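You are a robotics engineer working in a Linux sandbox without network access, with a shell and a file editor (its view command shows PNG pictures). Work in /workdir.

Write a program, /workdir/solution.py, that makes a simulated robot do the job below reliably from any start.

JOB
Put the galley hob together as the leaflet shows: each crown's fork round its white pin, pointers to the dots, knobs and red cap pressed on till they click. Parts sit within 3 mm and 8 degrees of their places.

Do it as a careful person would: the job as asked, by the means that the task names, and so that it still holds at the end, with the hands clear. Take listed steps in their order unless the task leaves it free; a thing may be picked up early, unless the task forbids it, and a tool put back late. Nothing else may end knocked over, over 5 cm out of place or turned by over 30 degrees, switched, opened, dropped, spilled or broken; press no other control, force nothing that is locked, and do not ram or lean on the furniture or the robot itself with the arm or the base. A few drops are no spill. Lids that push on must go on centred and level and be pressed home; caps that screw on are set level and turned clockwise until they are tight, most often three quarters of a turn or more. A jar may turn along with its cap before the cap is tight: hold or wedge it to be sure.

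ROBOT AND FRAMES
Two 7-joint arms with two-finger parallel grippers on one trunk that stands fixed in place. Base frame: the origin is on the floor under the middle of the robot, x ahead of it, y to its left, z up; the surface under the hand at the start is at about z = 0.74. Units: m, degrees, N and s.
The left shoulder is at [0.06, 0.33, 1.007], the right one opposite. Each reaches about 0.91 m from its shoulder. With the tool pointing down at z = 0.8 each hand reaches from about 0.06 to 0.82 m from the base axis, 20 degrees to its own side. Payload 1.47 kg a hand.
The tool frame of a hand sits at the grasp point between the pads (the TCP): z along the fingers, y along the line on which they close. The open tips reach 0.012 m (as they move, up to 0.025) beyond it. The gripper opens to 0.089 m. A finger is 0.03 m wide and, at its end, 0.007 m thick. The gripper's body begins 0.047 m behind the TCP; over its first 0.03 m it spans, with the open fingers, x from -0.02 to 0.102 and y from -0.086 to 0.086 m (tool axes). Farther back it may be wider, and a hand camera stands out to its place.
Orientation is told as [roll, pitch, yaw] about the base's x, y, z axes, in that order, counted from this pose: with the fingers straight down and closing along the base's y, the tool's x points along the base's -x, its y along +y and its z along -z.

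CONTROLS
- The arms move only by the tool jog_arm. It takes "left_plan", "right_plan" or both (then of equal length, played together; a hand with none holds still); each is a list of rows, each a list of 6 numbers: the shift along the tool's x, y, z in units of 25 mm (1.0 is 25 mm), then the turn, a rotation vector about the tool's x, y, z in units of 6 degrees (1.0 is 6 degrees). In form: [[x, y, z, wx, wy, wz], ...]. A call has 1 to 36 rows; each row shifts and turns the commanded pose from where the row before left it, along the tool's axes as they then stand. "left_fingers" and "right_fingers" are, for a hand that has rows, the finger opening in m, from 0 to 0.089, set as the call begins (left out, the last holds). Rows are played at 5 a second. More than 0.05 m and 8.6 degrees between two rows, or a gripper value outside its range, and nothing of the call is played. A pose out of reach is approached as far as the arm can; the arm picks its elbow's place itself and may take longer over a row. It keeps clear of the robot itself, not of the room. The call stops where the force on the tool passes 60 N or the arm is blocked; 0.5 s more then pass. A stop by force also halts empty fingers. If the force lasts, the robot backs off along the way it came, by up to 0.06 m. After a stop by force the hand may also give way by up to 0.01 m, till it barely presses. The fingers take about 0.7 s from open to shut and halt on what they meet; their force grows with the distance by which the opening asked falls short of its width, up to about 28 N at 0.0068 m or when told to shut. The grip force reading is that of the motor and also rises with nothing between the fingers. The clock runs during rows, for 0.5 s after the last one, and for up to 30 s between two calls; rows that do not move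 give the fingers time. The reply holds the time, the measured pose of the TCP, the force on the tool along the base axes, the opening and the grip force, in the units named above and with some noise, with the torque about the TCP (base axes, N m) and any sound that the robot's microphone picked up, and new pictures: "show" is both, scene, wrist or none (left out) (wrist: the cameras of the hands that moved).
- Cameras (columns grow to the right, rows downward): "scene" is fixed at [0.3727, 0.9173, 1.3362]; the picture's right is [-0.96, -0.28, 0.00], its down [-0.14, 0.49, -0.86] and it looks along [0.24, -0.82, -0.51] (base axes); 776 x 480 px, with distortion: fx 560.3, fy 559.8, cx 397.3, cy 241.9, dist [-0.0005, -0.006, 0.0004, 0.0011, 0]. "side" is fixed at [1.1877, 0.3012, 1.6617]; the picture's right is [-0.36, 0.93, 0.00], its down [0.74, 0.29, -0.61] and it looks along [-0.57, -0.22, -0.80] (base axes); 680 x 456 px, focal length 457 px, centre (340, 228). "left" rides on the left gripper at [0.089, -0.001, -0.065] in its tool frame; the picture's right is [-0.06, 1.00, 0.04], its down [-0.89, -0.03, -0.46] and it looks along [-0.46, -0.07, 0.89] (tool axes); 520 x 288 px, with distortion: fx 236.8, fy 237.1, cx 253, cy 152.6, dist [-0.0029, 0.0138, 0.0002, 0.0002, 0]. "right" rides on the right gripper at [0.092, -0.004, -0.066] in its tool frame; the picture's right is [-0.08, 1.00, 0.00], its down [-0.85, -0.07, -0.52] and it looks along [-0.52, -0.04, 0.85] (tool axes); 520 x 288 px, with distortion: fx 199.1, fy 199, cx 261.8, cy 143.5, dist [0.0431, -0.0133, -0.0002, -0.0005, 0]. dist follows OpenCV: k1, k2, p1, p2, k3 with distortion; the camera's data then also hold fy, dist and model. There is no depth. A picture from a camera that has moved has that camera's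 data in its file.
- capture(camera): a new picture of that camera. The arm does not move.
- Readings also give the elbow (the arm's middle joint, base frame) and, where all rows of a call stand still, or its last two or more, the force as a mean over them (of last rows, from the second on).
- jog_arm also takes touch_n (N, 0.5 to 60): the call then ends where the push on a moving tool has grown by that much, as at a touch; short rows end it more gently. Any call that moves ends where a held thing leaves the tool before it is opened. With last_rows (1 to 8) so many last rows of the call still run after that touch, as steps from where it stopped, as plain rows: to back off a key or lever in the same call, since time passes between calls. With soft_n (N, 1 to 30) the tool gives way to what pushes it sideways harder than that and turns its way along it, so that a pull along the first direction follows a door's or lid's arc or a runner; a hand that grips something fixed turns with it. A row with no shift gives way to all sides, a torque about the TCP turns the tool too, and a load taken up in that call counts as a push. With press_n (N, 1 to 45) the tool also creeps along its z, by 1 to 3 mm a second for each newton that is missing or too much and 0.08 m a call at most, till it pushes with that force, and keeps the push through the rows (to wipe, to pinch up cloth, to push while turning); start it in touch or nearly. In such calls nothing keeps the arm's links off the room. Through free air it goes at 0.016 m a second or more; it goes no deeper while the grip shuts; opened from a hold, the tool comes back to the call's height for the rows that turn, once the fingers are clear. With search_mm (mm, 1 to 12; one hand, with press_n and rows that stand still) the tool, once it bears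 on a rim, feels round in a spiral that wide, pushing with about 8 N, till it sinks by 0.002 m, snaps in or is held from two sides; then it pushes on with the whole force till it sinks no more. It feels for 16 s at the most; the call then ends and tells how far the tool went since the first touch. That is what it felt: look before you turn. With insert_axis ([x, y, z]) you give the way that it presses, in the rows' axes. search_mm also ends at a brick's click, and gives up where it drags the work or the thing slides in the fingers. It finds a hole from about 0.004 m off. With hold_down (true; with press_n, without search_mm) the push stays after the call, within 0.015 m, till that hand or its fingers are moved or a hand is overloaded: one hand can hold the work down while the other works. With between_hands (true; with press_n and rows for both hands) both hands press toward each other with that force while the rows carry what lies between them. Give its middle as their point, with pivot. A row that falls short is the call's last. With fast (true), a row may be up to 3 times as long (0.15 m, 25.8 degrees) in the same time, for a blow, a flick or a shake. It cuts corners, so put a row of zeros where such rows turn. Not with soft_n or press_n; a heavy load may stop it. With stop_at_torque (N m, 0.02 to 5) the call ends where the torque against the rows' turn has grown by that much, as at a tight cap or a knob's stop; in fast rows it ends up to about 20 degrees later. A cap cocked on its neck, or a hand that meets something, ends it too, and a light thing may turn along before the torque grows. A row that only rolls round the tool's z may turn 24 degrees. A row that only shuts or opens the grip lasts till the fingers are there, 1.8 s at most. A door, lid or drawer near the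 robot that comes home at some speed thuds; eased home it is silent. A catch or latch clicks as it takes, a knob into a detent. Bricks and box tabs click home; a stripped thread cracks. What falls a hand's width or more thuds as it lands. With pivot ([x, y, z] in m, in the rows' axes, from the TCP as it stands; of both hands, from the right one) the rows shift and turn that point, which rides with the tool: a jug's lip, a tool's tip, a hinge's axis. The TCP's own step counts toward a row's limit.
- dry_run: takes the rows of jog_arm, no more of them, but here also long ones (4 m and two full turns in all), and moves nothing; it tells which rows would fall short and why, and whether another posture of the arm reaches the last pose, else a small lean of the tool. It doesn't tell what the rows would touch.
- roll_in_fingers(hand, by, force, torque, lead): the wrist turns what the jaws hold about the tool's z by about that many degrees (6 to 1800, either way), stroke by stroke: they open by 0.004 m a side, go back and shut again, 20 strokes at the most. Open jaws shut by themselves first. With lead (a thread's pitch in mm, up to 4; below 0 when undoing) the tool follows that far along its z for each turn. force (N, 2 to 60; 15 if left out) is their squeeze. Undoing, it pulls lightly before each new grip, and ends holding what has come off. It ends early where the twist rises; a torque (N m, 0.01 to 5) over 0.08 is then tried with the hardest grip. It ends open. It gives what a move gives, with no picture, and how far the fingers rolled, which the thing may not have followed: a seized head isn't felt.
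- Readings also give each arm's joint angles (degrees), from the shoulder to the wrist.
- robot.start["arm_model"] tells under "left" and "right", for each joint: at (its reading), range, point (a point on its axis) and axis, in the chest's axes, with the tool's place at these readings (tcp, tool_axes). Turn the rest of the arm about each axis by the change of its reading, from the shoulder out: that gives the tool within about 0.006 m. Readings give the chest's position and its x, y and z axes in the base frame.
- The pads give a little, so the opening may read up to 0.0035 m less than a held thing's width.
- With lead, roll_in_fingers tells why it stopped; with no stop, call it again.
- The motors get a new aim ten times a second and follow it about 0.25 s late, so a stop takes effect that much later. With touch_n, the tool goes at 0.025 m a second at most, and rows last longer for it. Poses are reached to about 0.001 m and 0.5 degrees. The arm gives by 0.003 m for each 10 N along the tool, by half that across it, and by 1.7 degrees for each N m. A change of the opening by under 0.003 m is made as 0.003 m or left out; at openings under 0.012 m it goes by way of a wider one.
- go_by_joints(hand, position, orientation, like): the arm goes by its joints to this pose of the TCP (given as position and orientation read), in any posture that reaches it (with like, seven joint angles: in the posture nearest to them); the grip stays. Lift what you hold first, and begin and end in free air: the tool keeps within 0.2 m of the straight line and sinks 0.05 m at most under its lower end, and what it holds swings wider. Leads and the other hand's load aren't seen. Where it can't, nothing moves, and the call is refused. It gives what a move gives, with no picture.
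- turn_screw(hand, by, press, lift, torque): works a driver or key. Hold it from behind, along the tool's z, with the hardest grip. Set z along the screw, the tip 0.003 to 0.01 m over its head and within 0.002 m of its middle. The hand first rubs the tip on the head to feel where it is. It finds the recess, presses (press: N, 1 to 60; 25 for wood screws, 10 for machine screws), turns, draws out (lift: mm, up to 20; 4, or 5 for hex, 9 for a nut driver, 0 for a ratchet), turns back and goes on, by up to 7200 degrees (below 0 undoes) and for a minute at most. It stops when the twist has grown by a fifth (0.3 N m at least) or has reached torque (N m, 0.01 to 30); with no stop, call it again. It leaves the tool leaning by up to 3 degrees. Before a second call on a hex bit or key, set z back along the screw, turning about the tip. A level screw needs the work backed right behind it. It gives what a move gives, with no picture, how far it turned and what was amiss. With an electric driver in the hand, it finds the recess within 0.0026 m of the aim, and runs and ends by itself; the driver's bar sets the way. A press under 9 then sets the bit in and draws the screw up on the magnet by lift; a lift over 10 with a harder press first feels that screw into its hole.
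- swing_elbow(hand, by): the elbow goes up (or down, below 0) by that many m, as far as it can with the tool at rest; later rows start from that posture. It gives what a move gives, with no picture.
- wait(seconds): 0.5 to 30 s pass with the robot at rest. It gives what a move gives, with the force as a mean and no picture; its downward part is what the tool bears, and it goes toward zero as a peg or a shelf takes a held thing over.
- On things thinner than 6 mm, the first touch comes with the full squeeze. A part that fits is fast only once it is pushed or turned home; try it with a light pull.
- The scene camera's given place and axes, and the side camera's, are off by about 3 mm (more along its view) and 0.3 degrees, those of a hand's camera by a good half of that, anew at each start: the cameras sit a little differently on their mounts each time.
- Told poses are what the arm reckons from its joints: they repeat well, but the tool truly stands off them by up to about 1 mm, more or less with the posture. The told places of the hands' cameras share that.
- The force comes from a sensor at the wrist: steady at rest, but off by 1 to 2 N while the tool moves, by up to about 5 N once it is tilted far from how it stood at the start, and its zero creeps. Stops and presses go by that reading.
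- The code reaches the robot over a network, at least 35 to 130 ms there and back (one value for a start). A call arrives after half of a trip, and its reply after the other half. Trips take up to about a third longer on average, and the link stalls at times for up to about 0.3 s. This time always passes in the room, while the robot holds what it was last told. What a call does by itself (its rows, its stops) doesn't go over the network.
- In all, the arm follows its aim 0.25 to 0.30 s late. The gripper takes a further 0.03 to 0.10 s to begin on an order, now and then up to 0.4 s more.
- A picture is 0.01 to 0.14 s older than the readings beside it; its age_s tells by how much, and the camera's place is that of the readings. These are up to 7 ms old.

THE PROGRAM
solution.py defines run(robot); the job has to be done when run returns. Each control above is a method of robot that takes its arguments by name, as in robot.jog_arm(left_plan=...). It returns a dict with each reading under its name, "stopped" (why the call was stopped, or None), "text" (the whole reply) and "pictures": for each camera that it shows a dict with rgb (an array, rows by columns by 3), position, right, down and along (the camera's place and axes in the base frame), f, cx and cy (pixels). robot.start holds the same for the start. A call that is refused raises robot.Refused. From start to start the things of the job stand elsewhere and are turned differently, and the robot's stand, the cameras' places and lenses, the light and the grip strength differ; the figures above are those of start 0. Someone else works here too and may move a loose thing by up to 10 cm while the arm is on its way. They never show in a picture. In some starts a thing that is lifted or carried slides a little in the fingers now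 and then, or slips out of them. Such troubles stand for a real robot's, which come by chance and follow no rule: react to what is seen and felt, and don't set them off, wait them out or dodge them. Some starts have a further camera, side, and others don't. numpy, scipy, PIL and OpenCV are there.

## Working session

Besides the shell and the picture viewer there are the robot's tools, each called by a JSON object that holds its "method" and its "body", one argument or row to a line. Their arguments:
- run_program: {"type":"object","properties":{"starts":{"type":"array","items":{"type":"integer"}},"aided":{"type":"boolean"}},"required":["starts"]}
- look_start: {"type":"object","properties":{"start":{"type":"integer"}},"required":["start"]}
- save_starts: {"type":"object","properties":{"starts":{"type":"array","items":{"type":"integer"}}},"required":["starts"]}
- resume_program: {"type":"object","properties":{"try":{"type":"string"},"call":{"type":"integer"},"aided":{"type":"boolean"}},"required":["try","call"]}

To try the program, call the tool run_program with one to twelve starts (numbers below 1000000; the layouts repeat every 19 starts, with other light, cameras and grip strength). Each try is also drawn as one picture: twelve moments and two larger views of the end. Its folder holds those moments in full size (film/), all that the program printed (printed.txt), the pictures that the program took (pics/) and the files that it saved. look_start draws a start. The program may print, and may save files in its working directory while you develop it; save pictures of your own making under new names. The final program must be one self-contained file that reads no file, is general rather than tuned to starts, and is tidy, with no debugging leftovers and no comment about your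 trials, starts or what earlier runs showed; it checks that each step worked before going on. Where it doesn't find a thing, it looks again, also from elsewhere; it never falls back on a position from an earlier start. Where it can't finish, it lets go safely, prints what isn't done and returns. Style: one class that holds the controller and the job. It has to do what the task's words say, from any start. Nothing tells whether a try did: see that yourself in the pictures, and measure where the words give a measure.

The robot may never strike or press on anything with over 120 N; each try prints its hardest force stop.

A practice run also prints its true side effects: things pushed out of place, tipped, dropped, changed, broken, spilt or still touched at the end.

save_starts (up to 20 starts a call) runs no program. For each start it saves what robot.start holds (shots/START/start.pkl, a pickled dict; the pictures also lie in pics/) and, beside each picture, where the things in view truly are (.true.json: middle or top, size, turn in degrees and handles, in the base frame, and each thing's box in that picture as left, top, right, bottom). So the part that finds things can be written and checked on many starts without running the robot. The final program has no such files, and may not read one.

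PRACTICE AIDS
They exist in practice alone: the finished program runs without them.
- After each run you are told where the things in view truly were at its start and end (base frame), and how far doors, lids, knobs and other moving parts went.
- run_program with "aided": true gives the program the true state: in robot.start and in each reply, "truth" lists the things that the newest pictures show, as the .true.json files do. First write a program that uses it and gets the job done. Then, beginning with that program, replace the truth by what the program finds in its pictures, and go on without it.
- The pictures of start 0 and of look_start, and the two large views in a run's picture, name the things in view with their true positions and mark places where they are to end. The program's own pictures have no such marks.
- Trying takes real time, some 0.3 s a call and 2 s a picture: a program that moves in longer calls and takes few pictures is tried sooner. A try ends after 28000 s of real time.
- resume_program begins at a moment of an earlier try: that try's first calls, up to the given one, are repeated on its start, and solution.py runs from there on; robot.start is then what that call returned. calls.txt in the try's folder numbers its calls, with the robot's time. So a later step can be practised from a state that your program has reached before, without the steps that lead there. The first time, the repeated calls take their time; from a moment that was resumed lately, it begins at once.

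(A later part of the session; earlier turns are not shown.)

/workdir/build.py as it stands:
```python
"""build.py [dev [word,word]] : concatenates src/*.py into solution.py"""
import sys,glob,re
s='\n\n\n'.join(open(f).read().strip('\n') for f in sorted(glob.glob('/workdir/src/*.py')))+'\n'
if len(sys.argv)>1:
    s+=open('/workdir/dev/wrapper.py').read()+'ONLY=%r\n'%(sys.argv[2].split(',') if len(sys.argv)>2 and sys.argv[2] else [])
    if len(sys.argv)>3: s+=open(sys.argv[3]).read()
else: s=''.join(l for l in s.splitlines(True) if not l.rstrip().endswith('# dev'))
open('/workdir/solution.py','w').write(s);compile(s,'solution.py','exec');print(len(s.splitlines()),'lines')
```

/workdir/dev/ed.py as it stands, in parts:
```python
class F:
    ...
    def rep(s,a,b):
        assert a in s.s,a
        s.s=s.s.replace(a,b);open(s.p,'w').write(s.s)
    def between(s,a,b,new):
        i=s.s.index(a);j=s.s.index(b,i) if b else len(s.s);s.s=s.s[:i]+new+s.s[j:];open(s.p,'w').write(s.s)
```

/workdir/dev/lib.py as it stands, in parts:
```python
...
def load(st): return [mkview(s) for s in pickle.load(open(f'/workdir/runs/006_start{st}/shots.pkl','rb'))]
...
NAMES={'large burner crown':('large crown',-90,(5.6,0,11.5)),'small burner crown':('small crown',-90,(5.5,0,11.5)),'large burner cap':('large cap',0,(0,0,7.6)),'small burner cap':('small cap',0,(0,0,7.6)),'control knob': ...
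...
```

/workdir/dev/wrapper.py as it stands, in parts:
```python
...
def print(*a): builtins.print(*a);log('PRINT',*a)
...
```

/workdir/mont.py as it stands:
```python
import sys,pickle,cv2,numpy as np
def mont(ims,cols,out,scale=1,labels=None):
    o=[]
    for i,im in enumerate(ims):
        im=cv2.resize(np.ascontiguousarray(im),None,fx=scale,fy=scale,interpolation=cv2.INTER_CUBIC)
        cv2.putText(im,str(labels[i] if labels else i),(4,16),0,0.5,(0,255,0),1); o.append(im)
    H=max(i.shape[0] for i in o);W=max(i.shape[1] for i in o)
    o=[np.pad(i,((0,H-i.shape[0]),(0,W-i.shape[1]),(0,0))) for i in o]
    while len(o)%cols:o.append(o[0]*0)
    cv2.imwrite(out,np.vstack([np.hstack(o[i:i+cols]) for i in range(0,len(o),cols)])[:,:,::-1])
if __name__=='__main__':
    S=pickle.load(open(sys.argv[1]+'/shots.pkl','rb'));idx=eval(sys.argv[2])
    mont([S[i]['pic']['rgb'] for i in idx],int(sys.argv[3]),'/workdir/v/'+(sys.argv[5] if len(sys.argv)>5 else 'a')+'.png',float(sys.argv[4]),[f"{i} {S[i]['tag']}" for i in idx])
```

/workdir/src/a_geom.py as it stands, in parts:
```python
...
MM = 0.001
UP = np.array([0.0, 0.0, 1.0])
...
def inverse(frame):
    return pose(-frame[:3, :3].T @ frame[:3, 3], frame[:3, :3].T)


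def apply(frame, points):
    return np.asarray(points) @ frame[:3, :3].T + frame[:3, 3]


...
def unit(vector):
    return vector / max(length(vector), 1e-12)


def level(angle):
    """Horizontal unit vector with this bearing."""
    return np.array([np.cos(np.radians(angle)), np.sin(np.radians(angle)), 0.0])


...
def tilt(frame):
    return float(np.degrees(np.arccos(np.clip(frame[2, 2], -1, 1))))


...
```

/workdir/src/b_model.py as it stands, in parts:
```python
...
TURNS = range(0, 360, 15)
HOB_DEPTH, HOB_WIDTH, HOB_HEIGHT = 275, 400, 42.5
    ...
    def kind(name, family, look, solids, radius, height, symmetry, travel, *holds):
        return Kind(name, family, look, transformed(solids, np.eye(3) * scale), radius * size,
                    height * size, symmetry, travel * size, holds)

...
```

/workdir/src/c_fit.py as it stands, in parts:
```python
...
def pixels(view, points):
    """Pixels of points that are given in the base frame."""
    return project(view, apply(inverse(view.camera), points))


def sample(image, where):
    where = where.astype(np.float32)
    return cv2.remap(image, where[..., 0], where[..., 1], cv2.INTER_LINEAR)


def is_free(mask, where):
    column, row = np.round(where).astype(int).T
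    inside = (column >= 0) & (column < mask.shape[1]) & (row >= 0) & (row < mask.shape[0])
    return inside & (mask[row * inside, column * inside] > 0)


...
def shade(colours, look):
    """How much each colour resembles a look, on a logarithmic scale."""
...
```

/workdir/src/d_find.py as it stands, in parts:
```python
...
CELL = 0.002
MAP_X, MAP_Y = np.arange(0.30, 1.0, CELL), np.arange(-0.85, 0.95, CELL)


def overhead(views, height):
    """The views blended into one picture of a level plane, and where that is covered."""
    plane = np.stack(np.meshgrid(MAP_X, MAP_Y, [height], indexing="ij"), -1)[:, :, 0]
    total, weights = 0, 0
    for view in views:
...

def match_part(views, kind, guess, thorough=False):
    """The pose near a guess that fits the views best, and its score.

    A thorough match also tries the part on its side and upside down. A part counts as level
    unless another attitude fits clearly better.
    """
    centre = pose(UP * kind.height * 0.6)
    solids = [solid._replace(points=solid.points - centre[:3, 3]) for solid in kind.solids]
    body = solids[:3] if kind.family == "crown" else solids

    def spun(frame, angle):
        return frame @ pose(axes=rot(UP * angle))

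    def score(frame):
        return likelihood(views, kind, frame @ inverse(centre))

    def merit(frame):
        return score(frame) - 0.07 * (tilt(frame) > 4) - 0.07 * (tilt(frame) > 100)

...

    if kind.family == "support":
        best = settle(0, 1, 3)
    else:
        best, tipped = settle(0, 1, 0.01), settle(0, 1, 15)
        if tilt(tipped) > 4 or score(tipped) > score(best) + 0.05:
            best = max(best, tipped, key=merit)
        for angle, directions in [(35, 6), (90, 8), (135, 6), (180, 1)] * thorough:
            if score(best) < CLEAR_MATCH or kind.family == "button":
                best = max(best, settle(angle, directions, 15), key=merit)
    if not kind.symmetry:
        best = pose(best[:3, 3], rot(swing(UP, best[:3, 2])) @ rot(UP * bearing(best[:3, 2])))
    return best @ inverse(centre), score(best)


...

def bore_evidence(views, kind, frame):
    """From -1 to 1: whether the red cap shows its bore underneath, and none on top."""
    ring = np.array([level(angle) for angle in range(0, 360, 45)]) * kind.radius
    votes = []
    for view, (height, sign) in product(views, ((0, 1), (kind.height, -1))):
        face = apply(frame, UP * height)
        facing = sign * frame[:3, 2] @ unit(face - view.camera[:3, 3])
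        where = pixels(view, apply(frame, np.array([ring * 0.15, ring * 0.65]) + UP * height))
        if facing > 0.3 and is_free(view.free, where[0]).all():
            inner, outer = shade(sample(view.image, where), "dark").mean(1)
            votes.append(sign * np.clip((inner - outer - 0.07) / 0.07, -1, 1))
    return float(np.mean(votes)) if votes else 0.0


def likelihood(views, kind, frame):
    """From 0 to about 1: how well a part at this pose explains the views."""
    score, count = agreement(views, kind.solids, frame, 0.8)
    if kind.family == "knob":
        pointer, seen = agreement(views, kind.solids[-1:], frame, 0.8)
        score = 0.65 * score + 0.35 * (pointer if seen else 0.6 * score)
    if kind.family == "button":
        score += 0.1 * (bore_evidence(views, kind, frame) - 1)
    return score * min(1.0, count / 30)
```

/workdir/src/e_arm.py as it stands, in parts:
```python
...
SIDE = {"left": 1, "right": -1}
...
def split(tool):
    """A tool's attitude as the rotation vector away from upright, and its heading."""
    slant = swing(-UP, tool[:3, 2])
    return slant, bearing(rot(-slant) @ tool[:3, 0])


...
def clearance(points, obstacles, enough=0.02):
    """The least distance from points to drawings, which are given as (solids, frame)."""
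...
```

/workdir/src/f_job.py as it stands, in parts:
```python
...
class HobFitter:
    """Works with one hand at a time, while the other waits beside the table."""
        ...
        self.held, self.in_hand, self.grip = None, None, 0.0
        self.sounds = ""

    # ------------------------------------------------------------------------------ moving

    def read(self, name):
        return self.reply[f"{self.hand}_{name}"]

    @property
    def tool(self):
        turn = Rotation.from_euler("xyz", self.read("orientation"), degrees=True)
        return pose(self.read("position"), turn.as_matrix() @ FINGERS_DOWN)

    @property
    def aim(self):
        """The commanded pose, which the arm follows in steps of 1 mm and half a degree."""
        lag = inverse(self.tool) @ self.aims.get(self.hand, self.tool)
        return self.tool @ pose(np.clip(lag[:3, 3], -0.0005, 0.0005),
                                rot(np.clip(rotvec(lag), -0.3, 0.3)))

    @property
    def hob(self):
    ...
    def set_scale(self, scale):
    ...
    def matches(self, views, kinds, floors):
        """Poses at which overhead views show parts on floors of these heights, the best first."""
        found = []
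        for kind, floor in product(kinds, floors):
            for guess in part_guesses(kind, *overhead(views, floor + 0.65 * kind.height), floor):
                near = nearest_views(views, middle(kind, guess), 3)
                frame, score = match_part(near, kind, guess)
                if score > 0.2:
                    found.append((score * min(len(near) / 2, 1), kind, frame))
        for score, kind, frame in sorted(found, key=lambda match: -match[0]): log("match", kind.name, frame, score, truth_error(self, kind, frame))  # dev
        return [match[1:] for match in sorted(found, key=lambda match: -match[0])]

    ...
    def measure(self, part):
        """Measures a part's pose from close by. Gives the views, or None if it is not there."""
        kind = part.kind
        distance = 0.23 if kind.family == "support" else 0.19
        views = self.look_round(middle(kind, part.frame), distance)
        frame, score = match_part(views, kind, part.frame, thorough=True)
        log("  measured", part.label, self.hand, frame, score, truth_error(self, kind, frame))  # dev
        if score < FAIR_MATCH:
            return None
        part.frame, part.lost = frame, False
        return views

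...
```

```bash
cd /workdir && cat src/e_arm.py; cat dev/wrapper.py dev/drop.py dev/lib.py dev/ed.py; cat lg.sh ctx.sh
```

```text
# ----------------------------------------------------------------------- reach and clearance

SIDE = {"left": 1, "right": -1}
SHOULDER = {hand: np.array([0.06, 0.33 * side, 1.007]) for hand, side in SIDE.items()}
UPPER_ARM, FOREARM, WRIST_OFFSET, HAND_LENGTH = 0.2977, 0.3512, 0.076, 0.247
FINGERS_DOWN = np.diag([-1.0, 1.0, -1.0])
WIDE_OPEN = 0.089
PAD_HALF_WIDTH = 0.015
LEAN_RANGE = -24, 66
LEANS = -24, -16, -8, 0, 8, 16, 24, 32
RIGHTING_LEANS = -114, -102, -90, -78, -66, -54, -42, -32, 42, 54, 66, 78, 90, 106, 120, 138, 156

# A hold, the hand's lean against the part and, if given, where along the pads' width it lies.
Stance = namedtuple("Stance", "hold lean shift")


def tool_axes(heading, lean=0):
    """Fingers down with the camera toward the heading, then swung toward it by the lean."""
    return rot(UP * heading) @ rot([0, -lean, 0]) @ np.diag([1.0, -1.0, -1.0])


def split(tool):
    """A tool's attitude as the rotation vector away from upright, and its heading."""
    slant = swing(-UP, tool[:3, 2])
    return slant, bearing(rot(-slant) @ tool[:3, 0])


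def posture(hand, tool):
    """Joint angles of the elbow-up posture for a tool pose, and the shoulder-to-wrist span."""
    x, y, z = tool[:3, :3].T
    spin = np.radians(np.arange(-180.0, 180.0, 2))
    link = np.outer(np.cos(spin), x) + np.outer(np.sin(spin), y)
    wrist = tool[:3, 3] - HAND_LENGTH * z - WRIST_OFFSET * link - SHOULDER[hand]
    span = np.linalg.norm(wrist, axis=1)
    chord = np.clip(span, 0.06, UPPER_ARM + FOREARM - 1e-6)

    def corner(first, second, opposite):
        return np.arccos((first ** 2 + second ** 2 - opposite ** 2) / (2 * first * second))

    rise, azimuth = np.arcsin(wrist[:, 2] / span), np.arctan2(wrist[:, 1], wrist[:, 0])
    slope = rise - corner(chord, FOREARM, UPPER_ARM) - np.radians(12.75)
    forearm = np.c_[np.cos(slope) * np.cos(azimuth), np.cos(slope) * np.sin(azimuth),
                    np.sin(slope)]
    hinge, across = np.cross(link, z), np.c_[-np.sin(azimuth), np.cos(azimuth), 0 * azimuth]
    miss = (forearm * hinge).sum(1)
    bend = np.arctan2((forearm * link).sum(1), forearm @ z)
    roll = np.arctan2((np.cross(across, hinge) * forearm).sum(1), (across * hinge).sum(1))
    i = np.argmin(np.abs(roll) + 7 * (bend < 0) + 20 * (miss * np.roll(miss, -1) > 0))
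    side = SIDE[hand]
    angles = np.degrees([-side * azimuth[i], -rise[i] - corner(chord[i], UPPER_ARM, FOREARM), 0,
                         -corner(UPPER_ARM, FOREARM, chord[i]), -side * roll[i], bend[i],
                         side * spin[i]])
    return angles + [0, 79.84, 0, 202.9, 0, 0, 0], span[i]


def strain(hand, tool):
    """Zero for an easy posture, more toward the arm's limits and infinite beyond them."""
    angles, span = posture(hand, tool)
    shares = np.array([(span - 0.590) / 0.035, (angles[3] - 135) / 17, (30 - angles[5]) / 14,
                       (abs(angles[4]) - 45) / 30, (abs(angles[6]) - 100) / 58]).clip(0)
    return np.inf if shares.max() > 1.2 else float((shares ** 2 + 30 * (shares - 1).clip(0)).sum())


def skin(solids, spacing):
    """Points spread over a drawing's surface."""
    points = []
    for solid in solids:
        if solid.round:
            points.append(solid.points[::2])
            continue
        counts = np.ceil((solid.high - solid.low) / spacing).astype(int) + 1
        grid = np.array(list(product(*map(np.linspace, solid.low, solid.high, counts))))
        points.append(grid[((grid == solid.low) | (grid == solid.high)).any(1)])
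    return np.vstack(points)


@lru_cache(maxsize=None)
def hand_points(opening):
    """Points on the fingers and, with a margin, on the gripper's body, wrist and camera."""
    fingers = draw_fingers(opening)
    body = [lathe([(min(45, 12 - z / 4), z) for z in range(-250, -79, 17)]),
            block((68, 122), (-26, 26), (-104, -48))]
    return np.vstack([skin(fingers[::4], 0.005), skin(fingers, 0.011), skin(body, 0.011)])


def clearance(points, obstacles, enough=0.02):
    """The least distance from points to drawings, which are given as (solids, frame)."""
    least = enough
    for solids, frame in obstacles:
        local = apply(inverse(frame), points)
        lows = np.array([solid.low for solid in solids])
        highs = np.array([solid.high for solid in solids])
        local = local[((local > lows.min(0) - least) & (local < highs.max(0) + least)).all(1)]
        if not len(local):
            continue
        near = ((local.max(0) > lows - least) & (local.min(0) < highs + least)).all(1)
        for solid in compress(solids, near):
            gaps = np.maximum(solid.low - local, local - solid.high)
            if solid.round:
                centre, size = (solid.high + solid.low) / 2, solid.high - solid.low
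                gaps[:, 0], gaps[:, 1] = np.hypot(*(local - centre)[:, :2].T) - size[0] / 2, -1
            outside = np.linalg.norm(np.maximum(gaps, 0), axis=1)
            least = min(least, (outside + np.minimum(gaps.max(1), 0)).min())
    return least


def stances(kind, tipped):
    """The stances to consider for a part that lies tipped by this angle."""
    usual = [Stance(hold, lean, None) for hold, lean in product(kind.holds, LEANS)]
    return usual + [Stance(hold, lean, shift) for hold, lean, shift
                    in product(kind.holds, RIGHTING_LEANS, (-0.0105, -0.005, 0, 0.005, 0.0105))
                    if tipped > 12 and -30 < wrap(lean - np.sign(lean) * tipped) < 70]


def grasp(stance, turn):
    """The tool's pose in a part's frame.

    Leaning pads take a part near their lower corner, so that this corner stays clear of whatever
    is under the part.
    """
    hold, lean, shift = stance
    depth = hold.depth
    if shift is None:
        sine, cosine = max(abs(np.sin(np.radians(lean))), 1e-9), np.cos(np.radians(lean))
        inset = np.clip((hold.drop - depth * cosine) / sine, hold.inset, PAD_HALF_WIDTH)
        depth = min(depth, (hold.drop - inset * sine) / cosine)
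        shift = np.sign(lean) * (inset - PAD_HALF_WIDTH)
    axes = tool_axes(turn, lean)
    point = level(turn + 90) * hold.aside + UP * hold.height
    return pose(point - axes @ [shift, 0, tip_reach(hold.width) - depth], axes)


def fouls_fork(kind, stance, turn):
    """Whether a pad that takes a crown by its rim would meet the fork."""
    if kind.family != "crown" or abs(wrap(turn, 180)) not in (30, 45):
        return False
    pads = apply(grasp(stance, turn), hand_points(round(stance.hold.width, 3)))
    return clearance(pads, [(kind.solids[-2:], np.eye(4))]) < 0.001


def lowest(kind, frame):
    return min(apply(frame, solid.points)[:, 2].min() for solid in kind.solids)


def touchdown(kind, turn, lean):
    """A part's pose as it meets a surface: tilted, if the hand cannot lean far enough."""
    excess = lean - np.clip(lean, *LEAN_RANGE)
    frame = pose(axes=rot(level(turn + 90) * excess))
    return shifted(frame, -UP * lowest(kind, frame)) if excess else frame


# ---- development wrapper
import pickle, time, traceback, builtins
_LOG=open('log.txt','w');_VIEWS=[];_T0=time.time();_R=[None]
_NAMES={'large burner crown':('large crown',-90,(5.6,0,11.5)),'small burner crown':('small crown',-90,(5.5,0,11.5)),'large burner cap':('large cap',0,(0,0,7.6)),'small burner cap':('small cap',0,(0,0,7.6)),'control knob':('knob',90,(0,0,12)),'igniter cap':('red cap',0,(0,0,8)),'pan support':('pan support',0,(0,0,24))}
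def _f(x):
    if isinstance(x,np.ndarray) and x.shape==(4,4): return '<%.4f %.4f %.4f b%.1f t%.1f>'%(*x[:3,3],bearing(x[:3,0]),tilt(x))
    if isinstance(x,(np.ndarray,list,tuple)): return '['+' '.join(_f(y) for y in x)+']'
    if isinstance(x,float): return '%.4f'%x if 0.003<abs(x)<0.09 and round(x,4)==x else '%.2f'%x if abs(x)<10 else '%.1f'%x
    return str(x)
def log(*a,goal=None,at=None,q=None):
    if goal is not None: a+=('%.3f %.3f %.3f h%.0f l%.0f'%(*goal[:3,3],split(goal)[1],length(split(goal)[0])),'err',(at-goal)[:3,3]/MM,rotvec(at@inverse(goal)),[int(x) for x in q])
    builtins.print(*map(_f,a),file=_LOG,flush=True)
def print(*a): builtins.print(*a);log('PRINT',*a)
def keep(job,view,picture):
    d={k:v for k,v in vars(view).items() if k not in('image','free')}
    d.update(png=cv2.imencode('.png',np.asarray(picture['rgb']))[1].tobytes(),tool=job.tool,width=job.read('gripper_width'),call=_R[0].n,truth=job.reply.get('truth'),held=job.held and job.held.label,in_hand=job.in_hand,
      frames={p.label:p.frame for p in job.parts},hob=job.hobs.get(job.hand),scale=job.scale)
    log('     view',len(_VIEWS));_VIEWS.append(d)
def truth_error(job,kind,frame):
    T=[t for t in job.reply.get('truth') or [] if _NAMES.get(t['name'],[0])[0]==kind.name]
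    if not T:return ''
    _,dy,c=_NAMES[T[0]['name']];p=apply(frame,np.array(c)*MM*job.scale)
    t=min(T,key=lambda t:length(p-t['centre']))
    return 'est-true '+_f((p-t['centre'])/MM)+(' yaw %.1f'%wrap(bearing(frame[:3,0])-t['yaw']-dy,kind.symmetry) if kind.symmetry else '')+' tilt %.0f/%s'%(tilt(frame),t['tilt'])
def truth_hob(job,frame):
    for t in job.reply.get('truth') or []:
        if t['name']=='hob pan': return 'hob-true '+_f((frame[:2,3]-t['centre'][:2])/MM)+' %.1f'%wrap(bearing(frame[:3,0])-t['yaw']-90)
    return ''
def skip(part): return bool(ONLY) and not any(w in part.label for w in ONLY)
class _Spy:
    def __init__(s,r): s.r=r;s.start=r.start;s.Refused=r.Refused;s.n=0;s.keys=set(r.start)
    def __getattr__(s,name):
        def call(**k):
            r=getattr(s.r,name)(**k);s.n+=1
            extra={x:r[x] for x in r if x not in s.keys and 'mean force' not in x and 'joints allow' not in x and x!='truth' and 'stop' not in x}
            if r['stopped'] or extra or name!='jog_arm' or 'press_n' in k: log('    call',s.n,r['clock'],name,{x:v for x,v in k.items() if 'plan' not in x and x not in('like','insert_axis')},(r['stopped'] or '').split('; the commanded')[0].replace('the force on the tool changed by as much as was asked','TOUCH')[:230],extra or '')
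            s.clock=r['clock'];return r
        return call
def run(robot):
    _R[0]=_Spy(robot)
    try: HobFitter(_R[0]).run()
    except Exception: print(traceback.format_exc()[-900:])
    pickle.dump(_VIEWS,open('views.pkl','wb'));print('calls',_R[0].n,'views',len(_VIEWS),'clock',_R[0].clock,'real %.0f cpu %.0f'%(time.time()-_T0,time.process_time()))

_jog=HobFitter.jog;_dropped=set();_rng=np.random.default_rng()
def _dropjog(self,rows,opening=None,**k):
    if self.held and k.get('show') and len(rows)>9 and self.held.label not in _dropped:
        _dropped.add(self.held.label);n=int(_rng.integers(1,len(rows)-4));_jog(self,rows[:n])
        log('DROP',self.held.label,inverse(self.hob)@self.tool@self.in_hand)
        _jog(self,rows[n:n+2],self.grip+0.006);return _jog(self,[STILL],0)
    return _jog(self,rows,opening,**k)
HobFitter.jog=_dropjog
_fit=HobFitter.fit_part
HobFitter.fit_part=lambda self,part:_fit(self,part) or True
TRIES_PER_PART=7
import sys,pickle,time,glob;sys.path.insert(0,'/workdir')
from mont import mont
for f in sorted(glob.glob('/workdir/src/*.py')):exec(compile(open(f).read(),f,'exec'))
np.set_printoptions(precision=2,suppress=True,linewidth=170)
def mkview(s):
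    p=s['pic'];v=SimpleNamespace(hand=s['cam'],tag=s['tag'],rgb=p['rgb'],image=cv2.GaussianBlur(p['rgb'].astype('f4'),(0,0),0.7),focal=np.array([p['f'],p['fy']]),centre=np.array([p['cx'],p['cy']]),distortion=np.array(p['dist']),truth=s.get('truth'))
    v.told=pose(p['position'],Rotation.from_matrix(np.array([p['right'],p['down'],p['along']]).T).as_matrix());v.camera=v.told
    v.tool=v.told@np.linalg.inv(s['mount']);v.width=s['width'];v.mount=s['mount']
    v.free=np.zeros(p['rgb'].shape[:2],'u1');v.free[4:-4,4:-4]=1
    blot(v.free,v,draw_fingers(v.width),v.tool,6)
    return v
STARTS=(0,1,2,3,5,6,9,12,33,17)
def load(st): return [mkview(s) for s in pickle.load(open(f'/workdir/runs/006_start{st}/shots.pkl','rb'))]
def draw(v,solids,T,size=None,z=2,at=None,im=None):
    if im is None:
        im=cv2.resize(v.rgb,None,fx=z,fy=z,interpolation=cv2.INTER_CUBIC)
        m=cv2.resize(v.free,None,fx=z,fy=z,interpolation=cv2.INTER_NEAREST);im[cv2.morphologyEx(m,cv2.MORPH_GRADIENT,np.ones((2,2)))>0]=(255,0,255)
    for look,(P,u,n) in outline(v,solids,inverse(v.camera)@T,2).items():
        for q in u:
            y,x=int((q[1]+.5)*z),int((q[0]+.5)*z);k=int(z>=3);im[y-k:y+1,x-k:x+1]=(0,255,0) if look!='brass' else (0,90,255)
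    if size:
        c=(pixels(v,T[:3,3] if at is None else at)+.5)*z;im=cv2.getRectSubPix(im,(size*z+1,size*z+1),tuple(np.round(c)))
    return im
NAMES={'large burner crown':('large crown',-90,(5.6,0,11.5)),'small burner crown':('small crown',-90,(5.5,0,11.5)),'large burner cap':('large cap',0,(0,0,7.6)),'small burner cap':('small cap',0,(0,0,7.6)),'control knob':('knob',90,(0,0,12)),'igniter cap':('red cap',0,(0,0,8)),'pan support':('pan support',0,(0,0,24))}
def log(*a,**k):pass
def views(run):
    V=[]
    for d in pickle.load(open(f'/workdir/runs/{run}/views.pkl','rb')):
        v=SimpleNamespace(**d);v.rgb=cv2.imdecode(np.frombuffer(v.png,'u1'),1);v.image=cv2.GaussianBlur(v.rgb.astype('f4'),(0,0),0.7)
        v.free=np.zeros(v.rgb.shape[:2],'u1');v.free[4:-4,4:-4]=1;blot(v.free,v,draw_fingers(v.width),v.tool,5);v.png=None;V.append(v)
    return V
def kindof(v,label): return [k for n,k in draw_kinds(v.scale).items() if n in label][0]
def unslim(d):
    v=SimpleNamespace(**d);v.rgb=cv2.imdecode(np.frombuffer(v.png,'u1'),1);v.image=cv2.GaussianBlur(v.rgb.astype('f4'),(0,0),0.7)
    v.free=np.zeros(v.rgb.shape[:2],'u1');v.free[4:-4,4:-4]=1;blot(v.free,v,draw_fingers(v.width),v.tool,4);return v
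def jobat(v):
    j=HobFitter(SimpleNamespace(start={}));j.hand=v.hand;j.hobs=dict.fromkeys(SIDE,v.hob);j.set_scale(v.scale)
    for p in j.parts:p.frame=v.frames[p.label]
    return j
def rawviews(run): return [SimpleNamespace(**d) for d in pickle.load(open(f'/workdir/runs/{run}/views.pkl','rb'))]
class F:
    def __init__(s,p): s.p='/workdir/src/'+p if '/' not in p else p;s.s=open(s.p).read()
    def rep(s,a,b):
        assert a in s.s,a
        s.s=s.s.replace(a,b);open(s.p,'w').write(s.s)
    def between(s,a,b,new):
        i=s.s.index(a);j=s.s.index(b,i) if b else len(s.s);s.s=s.s[:i]+new+s.s[j:];open(s.p,'w').write(s.s)
#!/bin/bash
# lg.sh run pattern
grep -E "$2" runs/$1/log.txt | sed -e 's/stopped in row .* the force on the tool changed by as much.*/TOUCH/' -e 's/{"[a-z]* joints allow[^}]*}//' -e 's/est-true/et/' | cut -c1-${3:-200}
#!/bin/bash
# ctx.sh run pattern before after [nth] [extra exclusion]
grep -vE "^ +view|^match|go_by${6:+|$6}" runs/$1/log.txt > /tmp/ctx.txt
n=$(grep -nE "$2" /tmp/ctx.txt | sed -n "${5:-1}p" | cut -d: -f1)
sed -n "$((n-$3)),$((n+$4))p" /tmp/ctx.txt | sed -e 's/stopped in row//' -e 's/est-true/et/' -e 's/ jog_arm//' -e 's/^ *//' -e '/^move\|^stop/s/ \[[^[]*\] \[[^[]*\]$//' | cut -c1-170
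```

```bash
cd /workdir && cat dev/t2.py dev/cases.py dev/show.py dev/t4.py
```

```text
import os;os.environ['OMP_NUM_THREADS']=os.environ['OPENBLAS_NUM_THREADS']='1'
exec(open('/workdir/dev/lib.py').read())
from multiprocessing import Pool
cv2.setNumThreads(1)
C=pickle.load(open('/workdir/dev/cases.pkl','rb'))
def one(i):
    c=C[i];t=c['t'];n,dy,off=NAMES[t['name']];k=draw_kinds(c['scale'])[n];W=[unslim(d) for d in c['views']]
    r=np.random.default_rng(i);R=rot(UP*(t['yaw']+dy))
    g=pose(t['centre']-R@off*MM*c['scale']+r.normal(0,.0015,3),rot(UP*(t['yaw']+dy+(r.normal() if k.family=='support' else r.uniform(0,360)))))
    t0=time.time();F,s=match_part(W,k,g,True)
    e=(apply(F,np.array(off)*MM*c['scale'])-t['centre'])/MM
    return i,n,F,s,e,wrap(bearing(F[:3,0])-t['yaw']-dy,k.symmetry) if k.symmetry else 0,tilt(F)-t['tilt'],time.time()-t0
idx=[i for i,c in enumerate(C) if len(sys.argv)<2 or any(w in NAMES[c['t']['name']][0] for w in sys.argv[1].split(','))]
R=Pool(2).map(one,idx,1);pickle.dump({r[0]:r[2] for r in R},open('/workdir/dev/last.pkl','wb'))
for n in sorted({r[1] for r in R}):
    A=[r for r in R if r[1]==n];bad=[r for r in A if length(r[4])>2.3 or abs(r[5])>4 or abs(r[6])>4.5];G=[r for r in A if not any(r is b for b in bad)]
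    print(n,len(A),'score %.2f %.2f'%(min(r[3] for r in G),np.mean([r[3] for r in G])),'pos',np.mean([r[4] for r in G],0),np.std([r[4] for r in G],0),'yaw %.1f tilt %.1f'%(np.std([r[5] for r in G]),np.sqrt(np.mean([r[6]**2 for r in G]))),'%.1fs'%np.mean([r[7] for r in A]))
    for r in bad:print('    #%d'%r[0],C[r[0]]['id'],'%.2f'%r[3],r[4].round(1),'yaw %.0f tilt %.0f/%d'%(r[5],tilt(r[2]),C[r[0]]['t']['tilt']))
# adds close-up triplets with truth from new runs to dev/cases.pkl
exec(open('/workdir/dev/lib.py').read())
import re
C=pickle.load(open('/workdir/dev/cases.pkl','rb'));have={c['id'].split(':')[0] for c in C}
for d in sorted(glob.glob('/workdir/runs/*/views.pkl')):
    run=d.split('/')[-2]
    if f'{run[1:3]}/{run[9:]}' in have or run<'011':continue
    V=rawviews(run);seen=set()
    if not V or not V[-1].truth:continue
    for l in open(d.replace('views.pkl','log.txt')):
        if l.startswith('     view'):i=int(l.split()[1])
        m=re.match(r'  measured (.*) (left|right) <(\S+) (\S+) (\S+)',l)
        if m:
            k=kindof(V[i],m[1]);p=middle(k,V[i].frames[m[1]])
            T=[t for t in V[i].truth if NAMES.get(t['name'],[0])[0]==k.name and length(p-t['centre'])<.04]
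            if T and (key:=(k.name,*np.round(T[0]['centre'],2))) not in seen:
                seen.add(key);C.append(dict(id=f'{run[1:3]}/{run[9:]}:{i}',views=[{k:getattr(v,k) for k in('png','camera','tool','width','focal','centre','distortion','hand')} for v in V[i-2:i+1]],t=T[0],scale=V[i].scale,hob=V[i].hob,guess=V[i].frames[m[1]]))
pickle.dump(C,open('/workdir/dev/cases.pkl','wb'));print(len(C))
print([(i,c['id'],NAMES[c['t']['name']][0],c['t']['tilt']) for i,c in enumerate(C) if c['t']['tilt']>50])
exec(open('/workdir/dev/lib.py').read())
C=pickle.load(open('/workdir/dev/cases.pkl','rb'));L=pickle.load(open('/workdir/dev/last.pkl','rb'));ims=[];lab=[]
for i in eval(sys.argv[1]):
    c=C[i];k=draw_kinds(c['scale'])[NAMES[c['t']['name']][0]];size,z={'support':(230,1),'button':(46,5),'knob':(58,4)}.get(k.family,(78,3))
    for d in c['views']:ims.append(draw(unslim(d),k.solids if len(sys.argv)<3 else [],L[i],size,z,middle(k,L[i])));lab.append(i)
mont(ims,6,'/workdir/v/a.png',labels=lab)
# offline planner on true layouts: t4.py word starts
exec(open('/workdir/dev/lib.py').read())
import json
def job(st):
    T={}
    for f in glob.glob(f'shots/{st}/**/*.true.json',recursive=True):
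        d=json.load(open(f));d=d if isinstance(d,list) else d['things']
        for t in d:
            if 'centre' in t:T[(t['name'],round(t['centre'][1],2))]=t
    T=list(T.values());h=[t for t in T if t['name']=='hob pan'][0];sc=max(h['size'][:2])/0.4
    j=HobFitter(SimpleNamespace(start={}));j.hobs=dict.fromkeys(SIDE,pose(np.array(h['centre'])+UP*.009*sc,rot(UP*(h['yaw']+90))));j.set_scale(sc)
    for t in sorted(T,key=lambda t:-t['centre'][1]):
        if t['name'] in NAMES:
            n,dy,c=NAMES[t['name']];p=[p for p in j.parts if p.kind.name==n and p.frame is None][0]
            R=rot(UP*(t['yaw']+dy));p.frame=pose(np.array(t['centre'])-R@np.array(c)*MM*sc,R)
    return j
if __name__=='__main__' and len(sys.argv)>2:
  for st in eval(sys.argv[2]):
    try:j=job(st);o=[];t0=time.time()
    except IndexError:print(st,"no truth");continue
    for p in j.parts:
        if p.frame is not None and sys.argv[1] in p.label:
            try:b=j.plan(p);j.hand=b.hand;o.append('%s%s %d/%d/%d %.1f'%(b.hand[0],'' if b.final else '*',split(p.frame@b.grasp)[1],b.info[1],b.info[3],b.cost))
            except RuntimeError:o.append('NONE')
        p.frame=j.hob@p.seat
    print(st,' | '.join(o),'%.0fs'%(time.time()-t0))
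```

```bash
cd /workdir && python3 build.py && cat > /tmp/e.py <<'EOF'
exec(open('/workdir/dev/ed.py').read())
f=F('d_find.py')
f.between('def bore_evidence','def likelihood','''def underside_evidence(views, kind, frame):
    """From -1 to 1: whether a cap shows its spigot or bore underneath, and not on top."""
    look, contrast, mirrored, radii, weights = UNDERSIDES[kind.family]
    rings = np.multiply.outer(radii, [level(angle) * kind.solids[-1].high[0] for angle in TURNS])
    votes = []
    for view, (height, sign) in product(views, ((0, 1), (mirrored * kind.height, -1))):
        facing = sign * frame[:3, 2] @ unit(apply(frame, UP * height) - view.camera[:3, 3])
        where = pixels(view, apply(frame, rings + UP * height))
        if facing > 0.3 and is_free(view.free, where[0]).all():
            step = np.median(weights @ shade(sample(view.image, where), look))
            votes.append(sign * np.clip(step / contrast - 1, -1, 1))
    return float(np.mean(votes)) if votes else 0.0


''')
f.rep('''    if kind.family == "button":
        score += 0.1 * (bore_evidence(views, kind, frame) - 1)''','''    if kind.family in UNDERSIDES:
        score += 0.12 * (underside_evidence(views, kind, frame) - 1)''')
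f.rep('or kind.family == "button":','or kind.family in UNDERSIDES:')
f.rep('''np.arange(-0.85, 0.95, CELL)
''','''np.arange(-0.85, 0.95, CELL)

# The round mark under a cap: its look and least contrast, its height (in cap heights) if the cap
# is turned over, and the rings (in its radii) whose weighted sum measures that contrast.
UNDERSIDES = {"cap": ("light", 0.04, 1.24, (0.4, 0.8, 1.2, 1.6), (-1 / 3, 1, -1, 1 / 3)),
              "button": ("dark", 0.07, 1, (0.45, 1.9), (1, -1))}
''')
f.rep("return score(frame) - 0.07 * (tilt(frame) > 4) - 0.07 * (tilt(frame) > 100)","overturned = tilt(frame) > 100 and kind.family not in UNDERSIDES\n        return score(frame) - 0.07 * (tilt(frame) > 4) - 0.07 * overturned")
EOF
python3 /tmp/e.py && time python3 dev/t2.py cap
```

```text
1391 lines
large cap 71 score 0.65 0.81 pos [-0.09 -0.14 -0.33] [0.47 0.45 0.63] yaw 0.0 tilt 1.0 0.5s
red cap 52 score 0.77 0.89 pos [ 0.08  0.02 -0.25] [0.46 0.5  0.69] yaw 0.0 tilt 1.7 0.3s
small cap 72 score 0.60 0.77 pos [-0.09 -0.07  0.16] [0.41 0.45 0.67] yaw 0.0 tilt 1.6 0.4s
    #7 0 0.69 [-0.3  1.2 -0.6] yaw 0 tilt 31/0
    #99 07/0:61 0.75 [ 0.2  0.2 -2.3] yaw 0 tilt 0/0
    #158 11/4:70 0.80 [0.5 0.1 2.7] yaw 0 tilt 0/0
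    #268 12/11:63 0.80 [0.4 0.2 3. ] yaw 0 tilt 0/0
    #469 13/11:106 0.95 [-0.   0.6  2.6] yaw 0 tilt 174/180
real	0m43.577s
user	1m24.749s
sys	0m0.862s
```

```bash
cd /workdir && python3 dev/show.py 7,99,158,268,469,443
```

```text
(no output)
```

View /workdir/v/a.png

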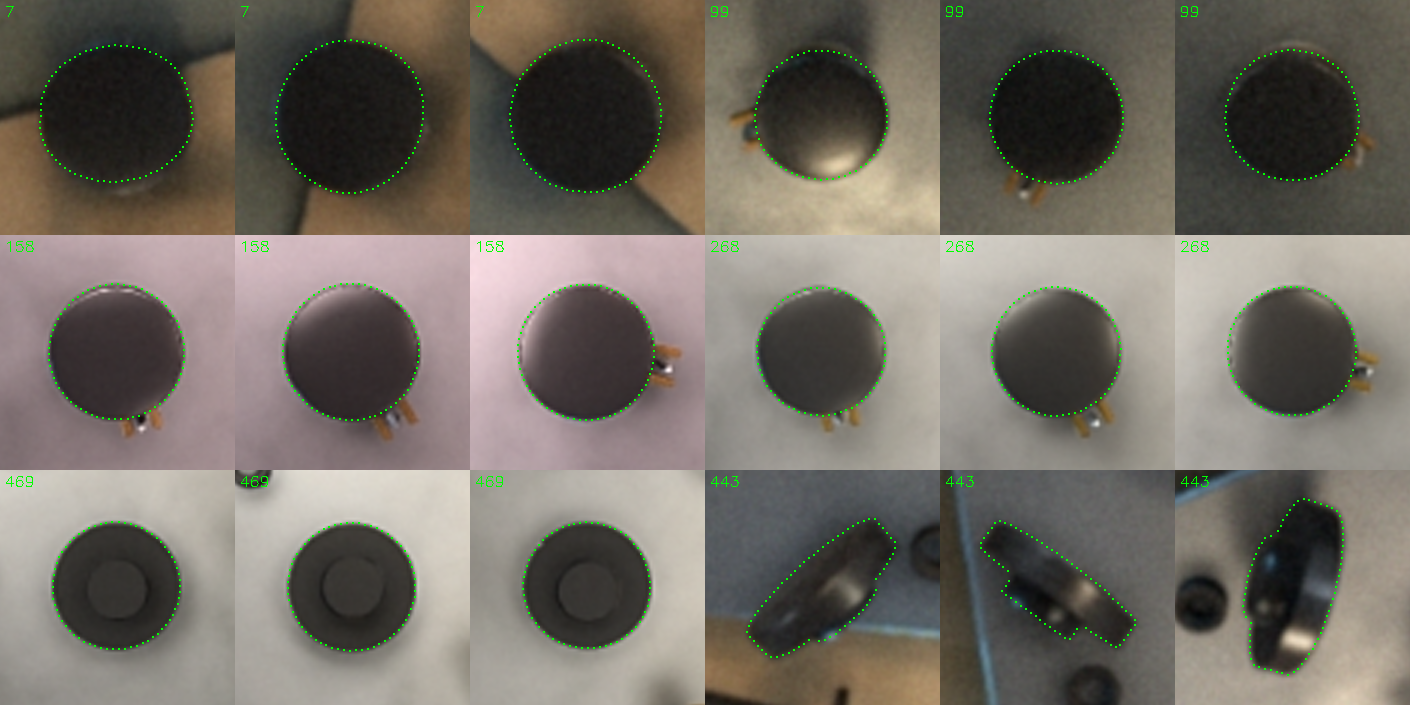

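```bash
cd /workdir && cat > /tmp/e.py <<'EOF'
exec(open('/workdir/dev/ed.py').read())
f=F('d_find.py')
f.rep('''def match_part(views, kind, guess, thorough=False):
    """The pose near a guess that fits the views best, and its score.

    A thorough match also tries the part on its side and upside down. A part counts as level
    unless another attitude fits clearly better.
''','''def match_part(views, kind, guess, ground, thorough=False):
    """The pose near a guess that fits the views best, and its score.

    A thorough match also tries the part on its side and upside down. A part counts as level
    unless another attitude fits clearly better without sinking it into the ground.
''')
f.rep('''        return score(frame) - 0.07 * (tilt(frame) > 4) - 0.07 * overturned''','''        sunk = -clearance(apply(frame, np.vstack([solid.points for solid in solids])), ground, 0)
        return score(frame) - (0.07 + 30 * sunk) * (tilt(frame) > 4) - 0.07 * overturned''')
f=F('f_job.py')
f.rep("match_part(near, kind, guess)","match_part(near, kind, guess, self.ground)")
f.rep("match_part(views, kind, part.frame, thorough=True)","match_part(views, kind, part.frame, self.ground, thorough=True)")
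f.rep('''    @property
    def clicked''','''    @property
    def ground(self):
        return [(self.hob_solids[:2] + self.furniture, self.hob)]

    @property
    def clicked''')
f=F('/workdir/dev/t2.py')
f.rep("F,s=match_part(W,k,g,True)","F,s=match_part(W,k,g,ground(c),True)")
f.rep("def one(i):",'''def ground(c):
    if c.get('hob') is None: return []
    j=HobFitter(SimpleNamespace(start={}));j.hobs=dict.fromkeys(SIDE,c['hob']);j.set_scale(c['scale']);return j.ground
def one(i):''')
EOF
python3 /tmp/e.py; cat > /tmp/a.py <<'EOF'
exec(open('/workdir/dev/lib.py').read())
C=pickle.load(open('/workdir/dev/cases.pkl','rb'))
print(sum('hob' not in c for c in C),C[7].keys(),C[7]['t'])
# heights of loose parts' bottoms relative to the hob top
import collections
D=collections.defaultdict(list)
for c in C:
    if c.get('hob') is None: continue
    t=c['t'];n,dy,off=NAMES[t['name']]
    p=apply(inverse(c['hob']),t['centre'])/MM
    if t['tilt']==0 and p[2]<0 and n!='pan support': D[c['id'].split(':')[0]].append((int(p[0]),int(p[1]),round(p[2]-off[2]*c['scale']+HOB_HEIGHT*c['scale'],1)))
for k in list(D)[:20]:print(k,[(a,b,float(c)) for a,b,c in D[k]])
EOF
python3 /tmp/a.py
```

```text
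0 dict_keys(['id', 'views', 't', 'scale', 'hob']) {'name': 'small burner cap', 'centre': [0.776, 0.455, 0.753], 'size': [0.043, 0.043, 0.015], 'yaw': 145.0, 'tilt': 0, 'foot_top_z': [0.746, 0.761]}
0 [(-197, -352, -4.8), (-151, 408, 0.3), (-163, -158, 1.3), (-69, -374, 0.5), (42, 431, 0.9), (-74, 263, 0.7)]
1 [(-193, -49, -5.3), (-131, 304, 0.6), (-182, -231, -5.2), (-161, -436, -5.9), (-55, -422, 0.3), (-71, 254, 0.2)]
2 [(-132, -398, 0.2), (-140, 305, -0.7), (-170, -161, 0.5), (-77, -254, 0.9), (-124, 407, -0.3), (-76, 255, -0.3)]
3 [(-137, 313, 0.9), (-165, -319, -0.9), (-69, -371, -0.5), (-75, -260, -0.0), (-104, 412, 1.1), (-74, 261, 1.4)]
5 [(-172, -234, 0.1), (-134, 295, -0.2), (-186, -429, -5.9), (-71, -411, -0.4), (-74, -246, -0.4), (-126, 395, -0.5), (-187, 158, -6.9)]
6 [(-133, 297, 0.2), (-188, -156, -6.7), (-95, -448, -6.4), (-73, -247, -1.1), (-72, 248, -0.3)]
9 [(-130, 314, 0.2), (-183, -242, -5.6), (-33, -451, -6.5), (-185, -452, -6.4), (-66, 374, 0.8), (-183, 203, -5.4)]
12 [(-144, -432, -5.6), (-134, 294, -0.2), (-38, -400, -0.3), (-73, -245, 0.3), (-71, 430, -4.9), (-72, 245, 0.3)]
33 [(-111, 399, 0.5), (-29, -438, -6.4), (-76, -247, 0.7), (-71, 352, 1.0)]
17 [(-103, 398, 0.4), (-38, -395, 0.7), (-71, -351, 0.2), (-70, 350, 0.1), (-75, 245, -0.1)]
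07/0 [(-74, 262, 0.1), (-70, -374, 0.8), (42, 431, 0.0), (-151, 408, -0.1), (-197, -352, -4.6), (-166, -160, 1.6)]
07/1 [(-55, -422, 0.2), (-71, 254, 0.1), (-161, -436, -5.8), (-131, 304, 0.6), (-193, -49, -5.6)]
11/10 [(-72, -260, 0.9), (-72, 260, 1.3), (-60, -413, 0.7), (-78, 418, 0.6), (-132, 311, 0.2), (-154, -434, 0.4)]
11/4 [(-158, -411, 0.1), (-76, 258, 0.4), (-71, -368, -0.1), (-44, 413, 0.3), (-56, 359, 0.2), (-112, 390, 0.2), (-141, -310, -0.2), (-52, -430, 0.4)]
11/6 [(-71, -248, -0.5), (-72, 247, -0.1), (-95, -447, -6.6), (-134, 296, 0.4), (-190, -156, -6.7)]
11/7 [(-75, -261, 0.3), (-75, 262, 0.3), (-70, -373, 0.2), (-84, 422, 0.4), (-99, 305, 0.3)]
11/8 [(-75, -248, 0.7), (-75, 246, 0.5), (-65, 352, 0.1), (-134, 297, -0.0), (-176, -349, 0.3), (-31, -386, 0.0)]
11/9 [(-185, -452, -5.9), (-183, 203, -4.8), (-34, -451, -6.1), (-66, 374, 1.6)]
12/10 [(-72, -260, 0.1), (-72, 260, 0.6), (-61, -413, -0.2), (-77, 418, 0.3), (-132, 311, -0.1), (-90, 339, -0.1), (-154, -434, -0.4)]
12/11 [(-73, -252, 0.3), (-188, 86, -5.6), (-68, -359, 0.0), (-97, 401, -0.0)]
```

```bash
cd /workdir && time python3 dev/t2.py
```

```text
knob 105 score 0.78 0.87 pos [-0.01 -0.01 -0.08] [0.43 0.49 0.56] yaw 0.9 tilt 0.2 0.4s
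    #481 13/11:207 0.43 [-0.3  0.2  0.3] yaw -178 tilt 129/129
large cap 71 score 0.65 0.81 pos [-0.09 -0.14 -0.33] [0.47 0.45 0.63] yaw 0.0 tilt 1.0 0.5s
large crown 73 score 0.62 0.71 pos [ 0.   -0.08 -0.06] [0.47 0.4  0.59] yaw 0.8 tilt 0.4 0.2s
pan support 122 score 0.72 0.87 pos [-0.09  0.01 -0.01] [0.46 0.5  0.74] yaw 0.3 tilt 0.2 0.4s
    #203 11/7:113 0.26 [ 0.2 -5.6 -4.7] yaw 0 tilt 0/155
red cap 52 score 0.77 0.89 pos [ 0.08  0.02 -0.25] [0.46 0.5  0.69] yaw 0.0 tilt 1.7 0.3s
small cap 72 score 0.60 0.77 pos [-0.09 -0.07  0.16] [0.41 0.45 0.67] yaw 0.0 tilt 1.6 0.4s
    #7 0 0.69 [-0.3  1.2 -0.6] yaw 0 tilt 31/0
    #99 07/0:61 0.75 [ 0.2  0.2 -2.3] yaw 0 tilt 0/0
    #158 11/4:70 0.80 [0.5 0.1 2.7] yaw 0 tilt 0/0
    #268 12/11:63 0.80 [0.4 0.2 3. ] yaw 0 tilt 0/0
    #469 13/11:106 0.95 [-0.   0.6  2.6] yaw 0 tilt 174/180
small crown 73 score 0.61 0.70 pos [ 0.05 -0.02 -0.09] [0.42 0.38 0.68] yaw 0.4 tilt 0.2 0.2s
    #80 33 0.68 [ 0.6  0.6 -0.8] yaw 13 tilt 41/43
    #436 13/0:51 0.62 [-0.3  0.5 -0.2] yaw -14 tilt 42/42
    #464 13/11:51 0.73 [ 0.1  0.5 -0.4] yaw 13 tilt 41/42
    #489 13/13:46 0.70 [-0.1  0.1 -1. ] yaw -15 tilt 42/43
    #543 13/5:77 0.67 [0.4 0.1 0.2] yaw -14 tilt 42/43
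real	1m45.471s
user	3m27.145s
sys	0m1.472s
```

```bash
cd /workdir && python3 dev/show.py 436,464,489,543,481,203 && ./lg.sh 013_start11 "DROP|PRINT|plan|measured" 150 | head -40
```

```text
  plan large crown right [150 0 None 0] False <-0.0893 -0.0476 0.0000 b150.0 t0.0> 3.36
  measured large crown right <0.6500 -0.2482 0.7410 b163.4 t0.0> 0.73 et [-0.25 0.34 0.19] yaw 0.4 tilt 0/0
  plan large crown right [150 0 None 0] False <-0.0893 -0.0476 0.0000 b150.0 t0.0> 3.36
DROP large crown <-0.0712 -0.2321 0.0267 b159.2 t0.3>
PRINT large crown: it slipped out of the fingers
  measured large crown right <0.6495 -0.2283 0.7412 b161.6 t0.0> 0.71 et [0.34 0.44 0.39] yaw -0.4 tilt 0/0
  plan large crown right [135 0 None 0] False <-0.0893 -0.0476 0.0000 b150.0 t0.0> 3.36
  plan large crown left [150 8 None 0] True <0.0317 0.0952 0.0011 b180.0 t0.0> 0.66
  measured large crown left <0.6176 -0.0430 0.7820 b153.4 t0.0> 0.75 et [-0.26 0.45 0.16] yaw 0.4 tilt 0/0
  plan large crown left [150 8 None 0] True <0.0317 0.0952 0.0011 b180.0 t0.0> 0.36
  measured large crown left <0.7302 0.1056 0.7834 b-177.1 t0.0> 0.76 et [-0.21 0.29 0.58] yaw -0.1 tilt 0/0
  plan small crown right [165 8 None 0] True <0.0317 -0.0952 0.0011 b180.0 t0.0> 1.98
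  measured small crown right <0.5142 0.0893 0.7352 b-133.0 t0.0> 0.67 et [-0.42 0.43 0.36] yaw 0.0 tilt 0/0
  plan small crown right [165 8 None 0] True <0.0317 -0.0952 0.0011 b180.0 t0.0> 1.11
DROP small crown <-0.0021 -0.0663 0.0454 b-173.1 t0.7>
PRINT small crown: it slipped out of the fingers
  measured small crown right <0.7092 -0.0453 0.7876 b173.1 t42.3> 0.75 et [0.21 0.58 0.12] yaw 14.1 tilt 42/42
  plan small crown left [0 -24 None 0] True <0.0317 -0.0952 0.0011 b180.0 t0.0> inf
PRINT small crown: no grasp of it is within reach
  measured small crown right <0.7091 -0.0453 0.7876 b173.3 t42.4> 0.74 et [0.13 0.58 0.17] yaw 14.3 tilt 42/42
  plan small crown left [0 -24 None 0] True <0.0317 -0.0952 0.0011 b180.0 t0.0> inf
PRINT small crown: no grasp of it is within reach
  measured small crown right <0.7093 -0.0453 0.7877 b173.2 t42.5> 0.75 et [0.24 0.55 0.22] yaw 14.2 tilt 42/42
  plan small crown left [0 -24 None 0] True <0.0317 -0.0952 0.0011 b180.0 t0.0> inf
PRINT small crown: no grasp of it is within reach
  measured small crown right <0.7093 -0.0453 0.7877 b173.2 t42.3> 0.75 et [0.30 0.53 0.21] yaw 14.2 tilt 42/42
  plan small crown left [0 -24 None 0] True <0.0317 -0.0952 0.0011 b180.0 t0.0> inf
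PRINT small crown: no grasp of it is within reach
  measured small crown right <0.7093 -0.0452 0.7874 b173.4 t42.2> 0.74 et [0.25 0.60 0.00] yaw 14.4 tilt 42/42
  plan small crown left [0 -24 None 0] True <0.0317 -0.0952 0.0011 b180.0 t0.0> inf
PRINT small crown: no grasp of it is within reach
  measured small crown right <0.7093 -0.0455 0.7876 b173.2 t42.8> 0.75 et [0.35 0.43 0.08] yaw 14.2 tilt 43/42
  plan small crown left [0 -24 None 0] True <0.0317 -0.0952 0.0011 b180.0 t0.0> inf
PRINT small crown: no grasp of it is within reach
  plan large cap right [330 0 None 0] False <-0.0893 -0.0476 0.0000 b105.0 t0.0> 3.65
  measured large cap right <0.6558 -0.3538 0.7411 b-137.3 t0.0> 0.85 et [-0.20 0.23 0.44] tilt 0/0
  plan large cap right [180 0 None 0] False <-0.0893 -0.0476 0.0000 b-105.0 t0.0> 3.65
DROP large cap <-0.0786 -0.2143 0.0267 b-123.8 t0.4>
PRINT large cap: it slipped out of the fingers
  measured large cap right <0.6311 -0.2535 0.7374 b133.5 t0.0> 0.84 et [0.09 0.47 -3.26] tilt 0/180
```

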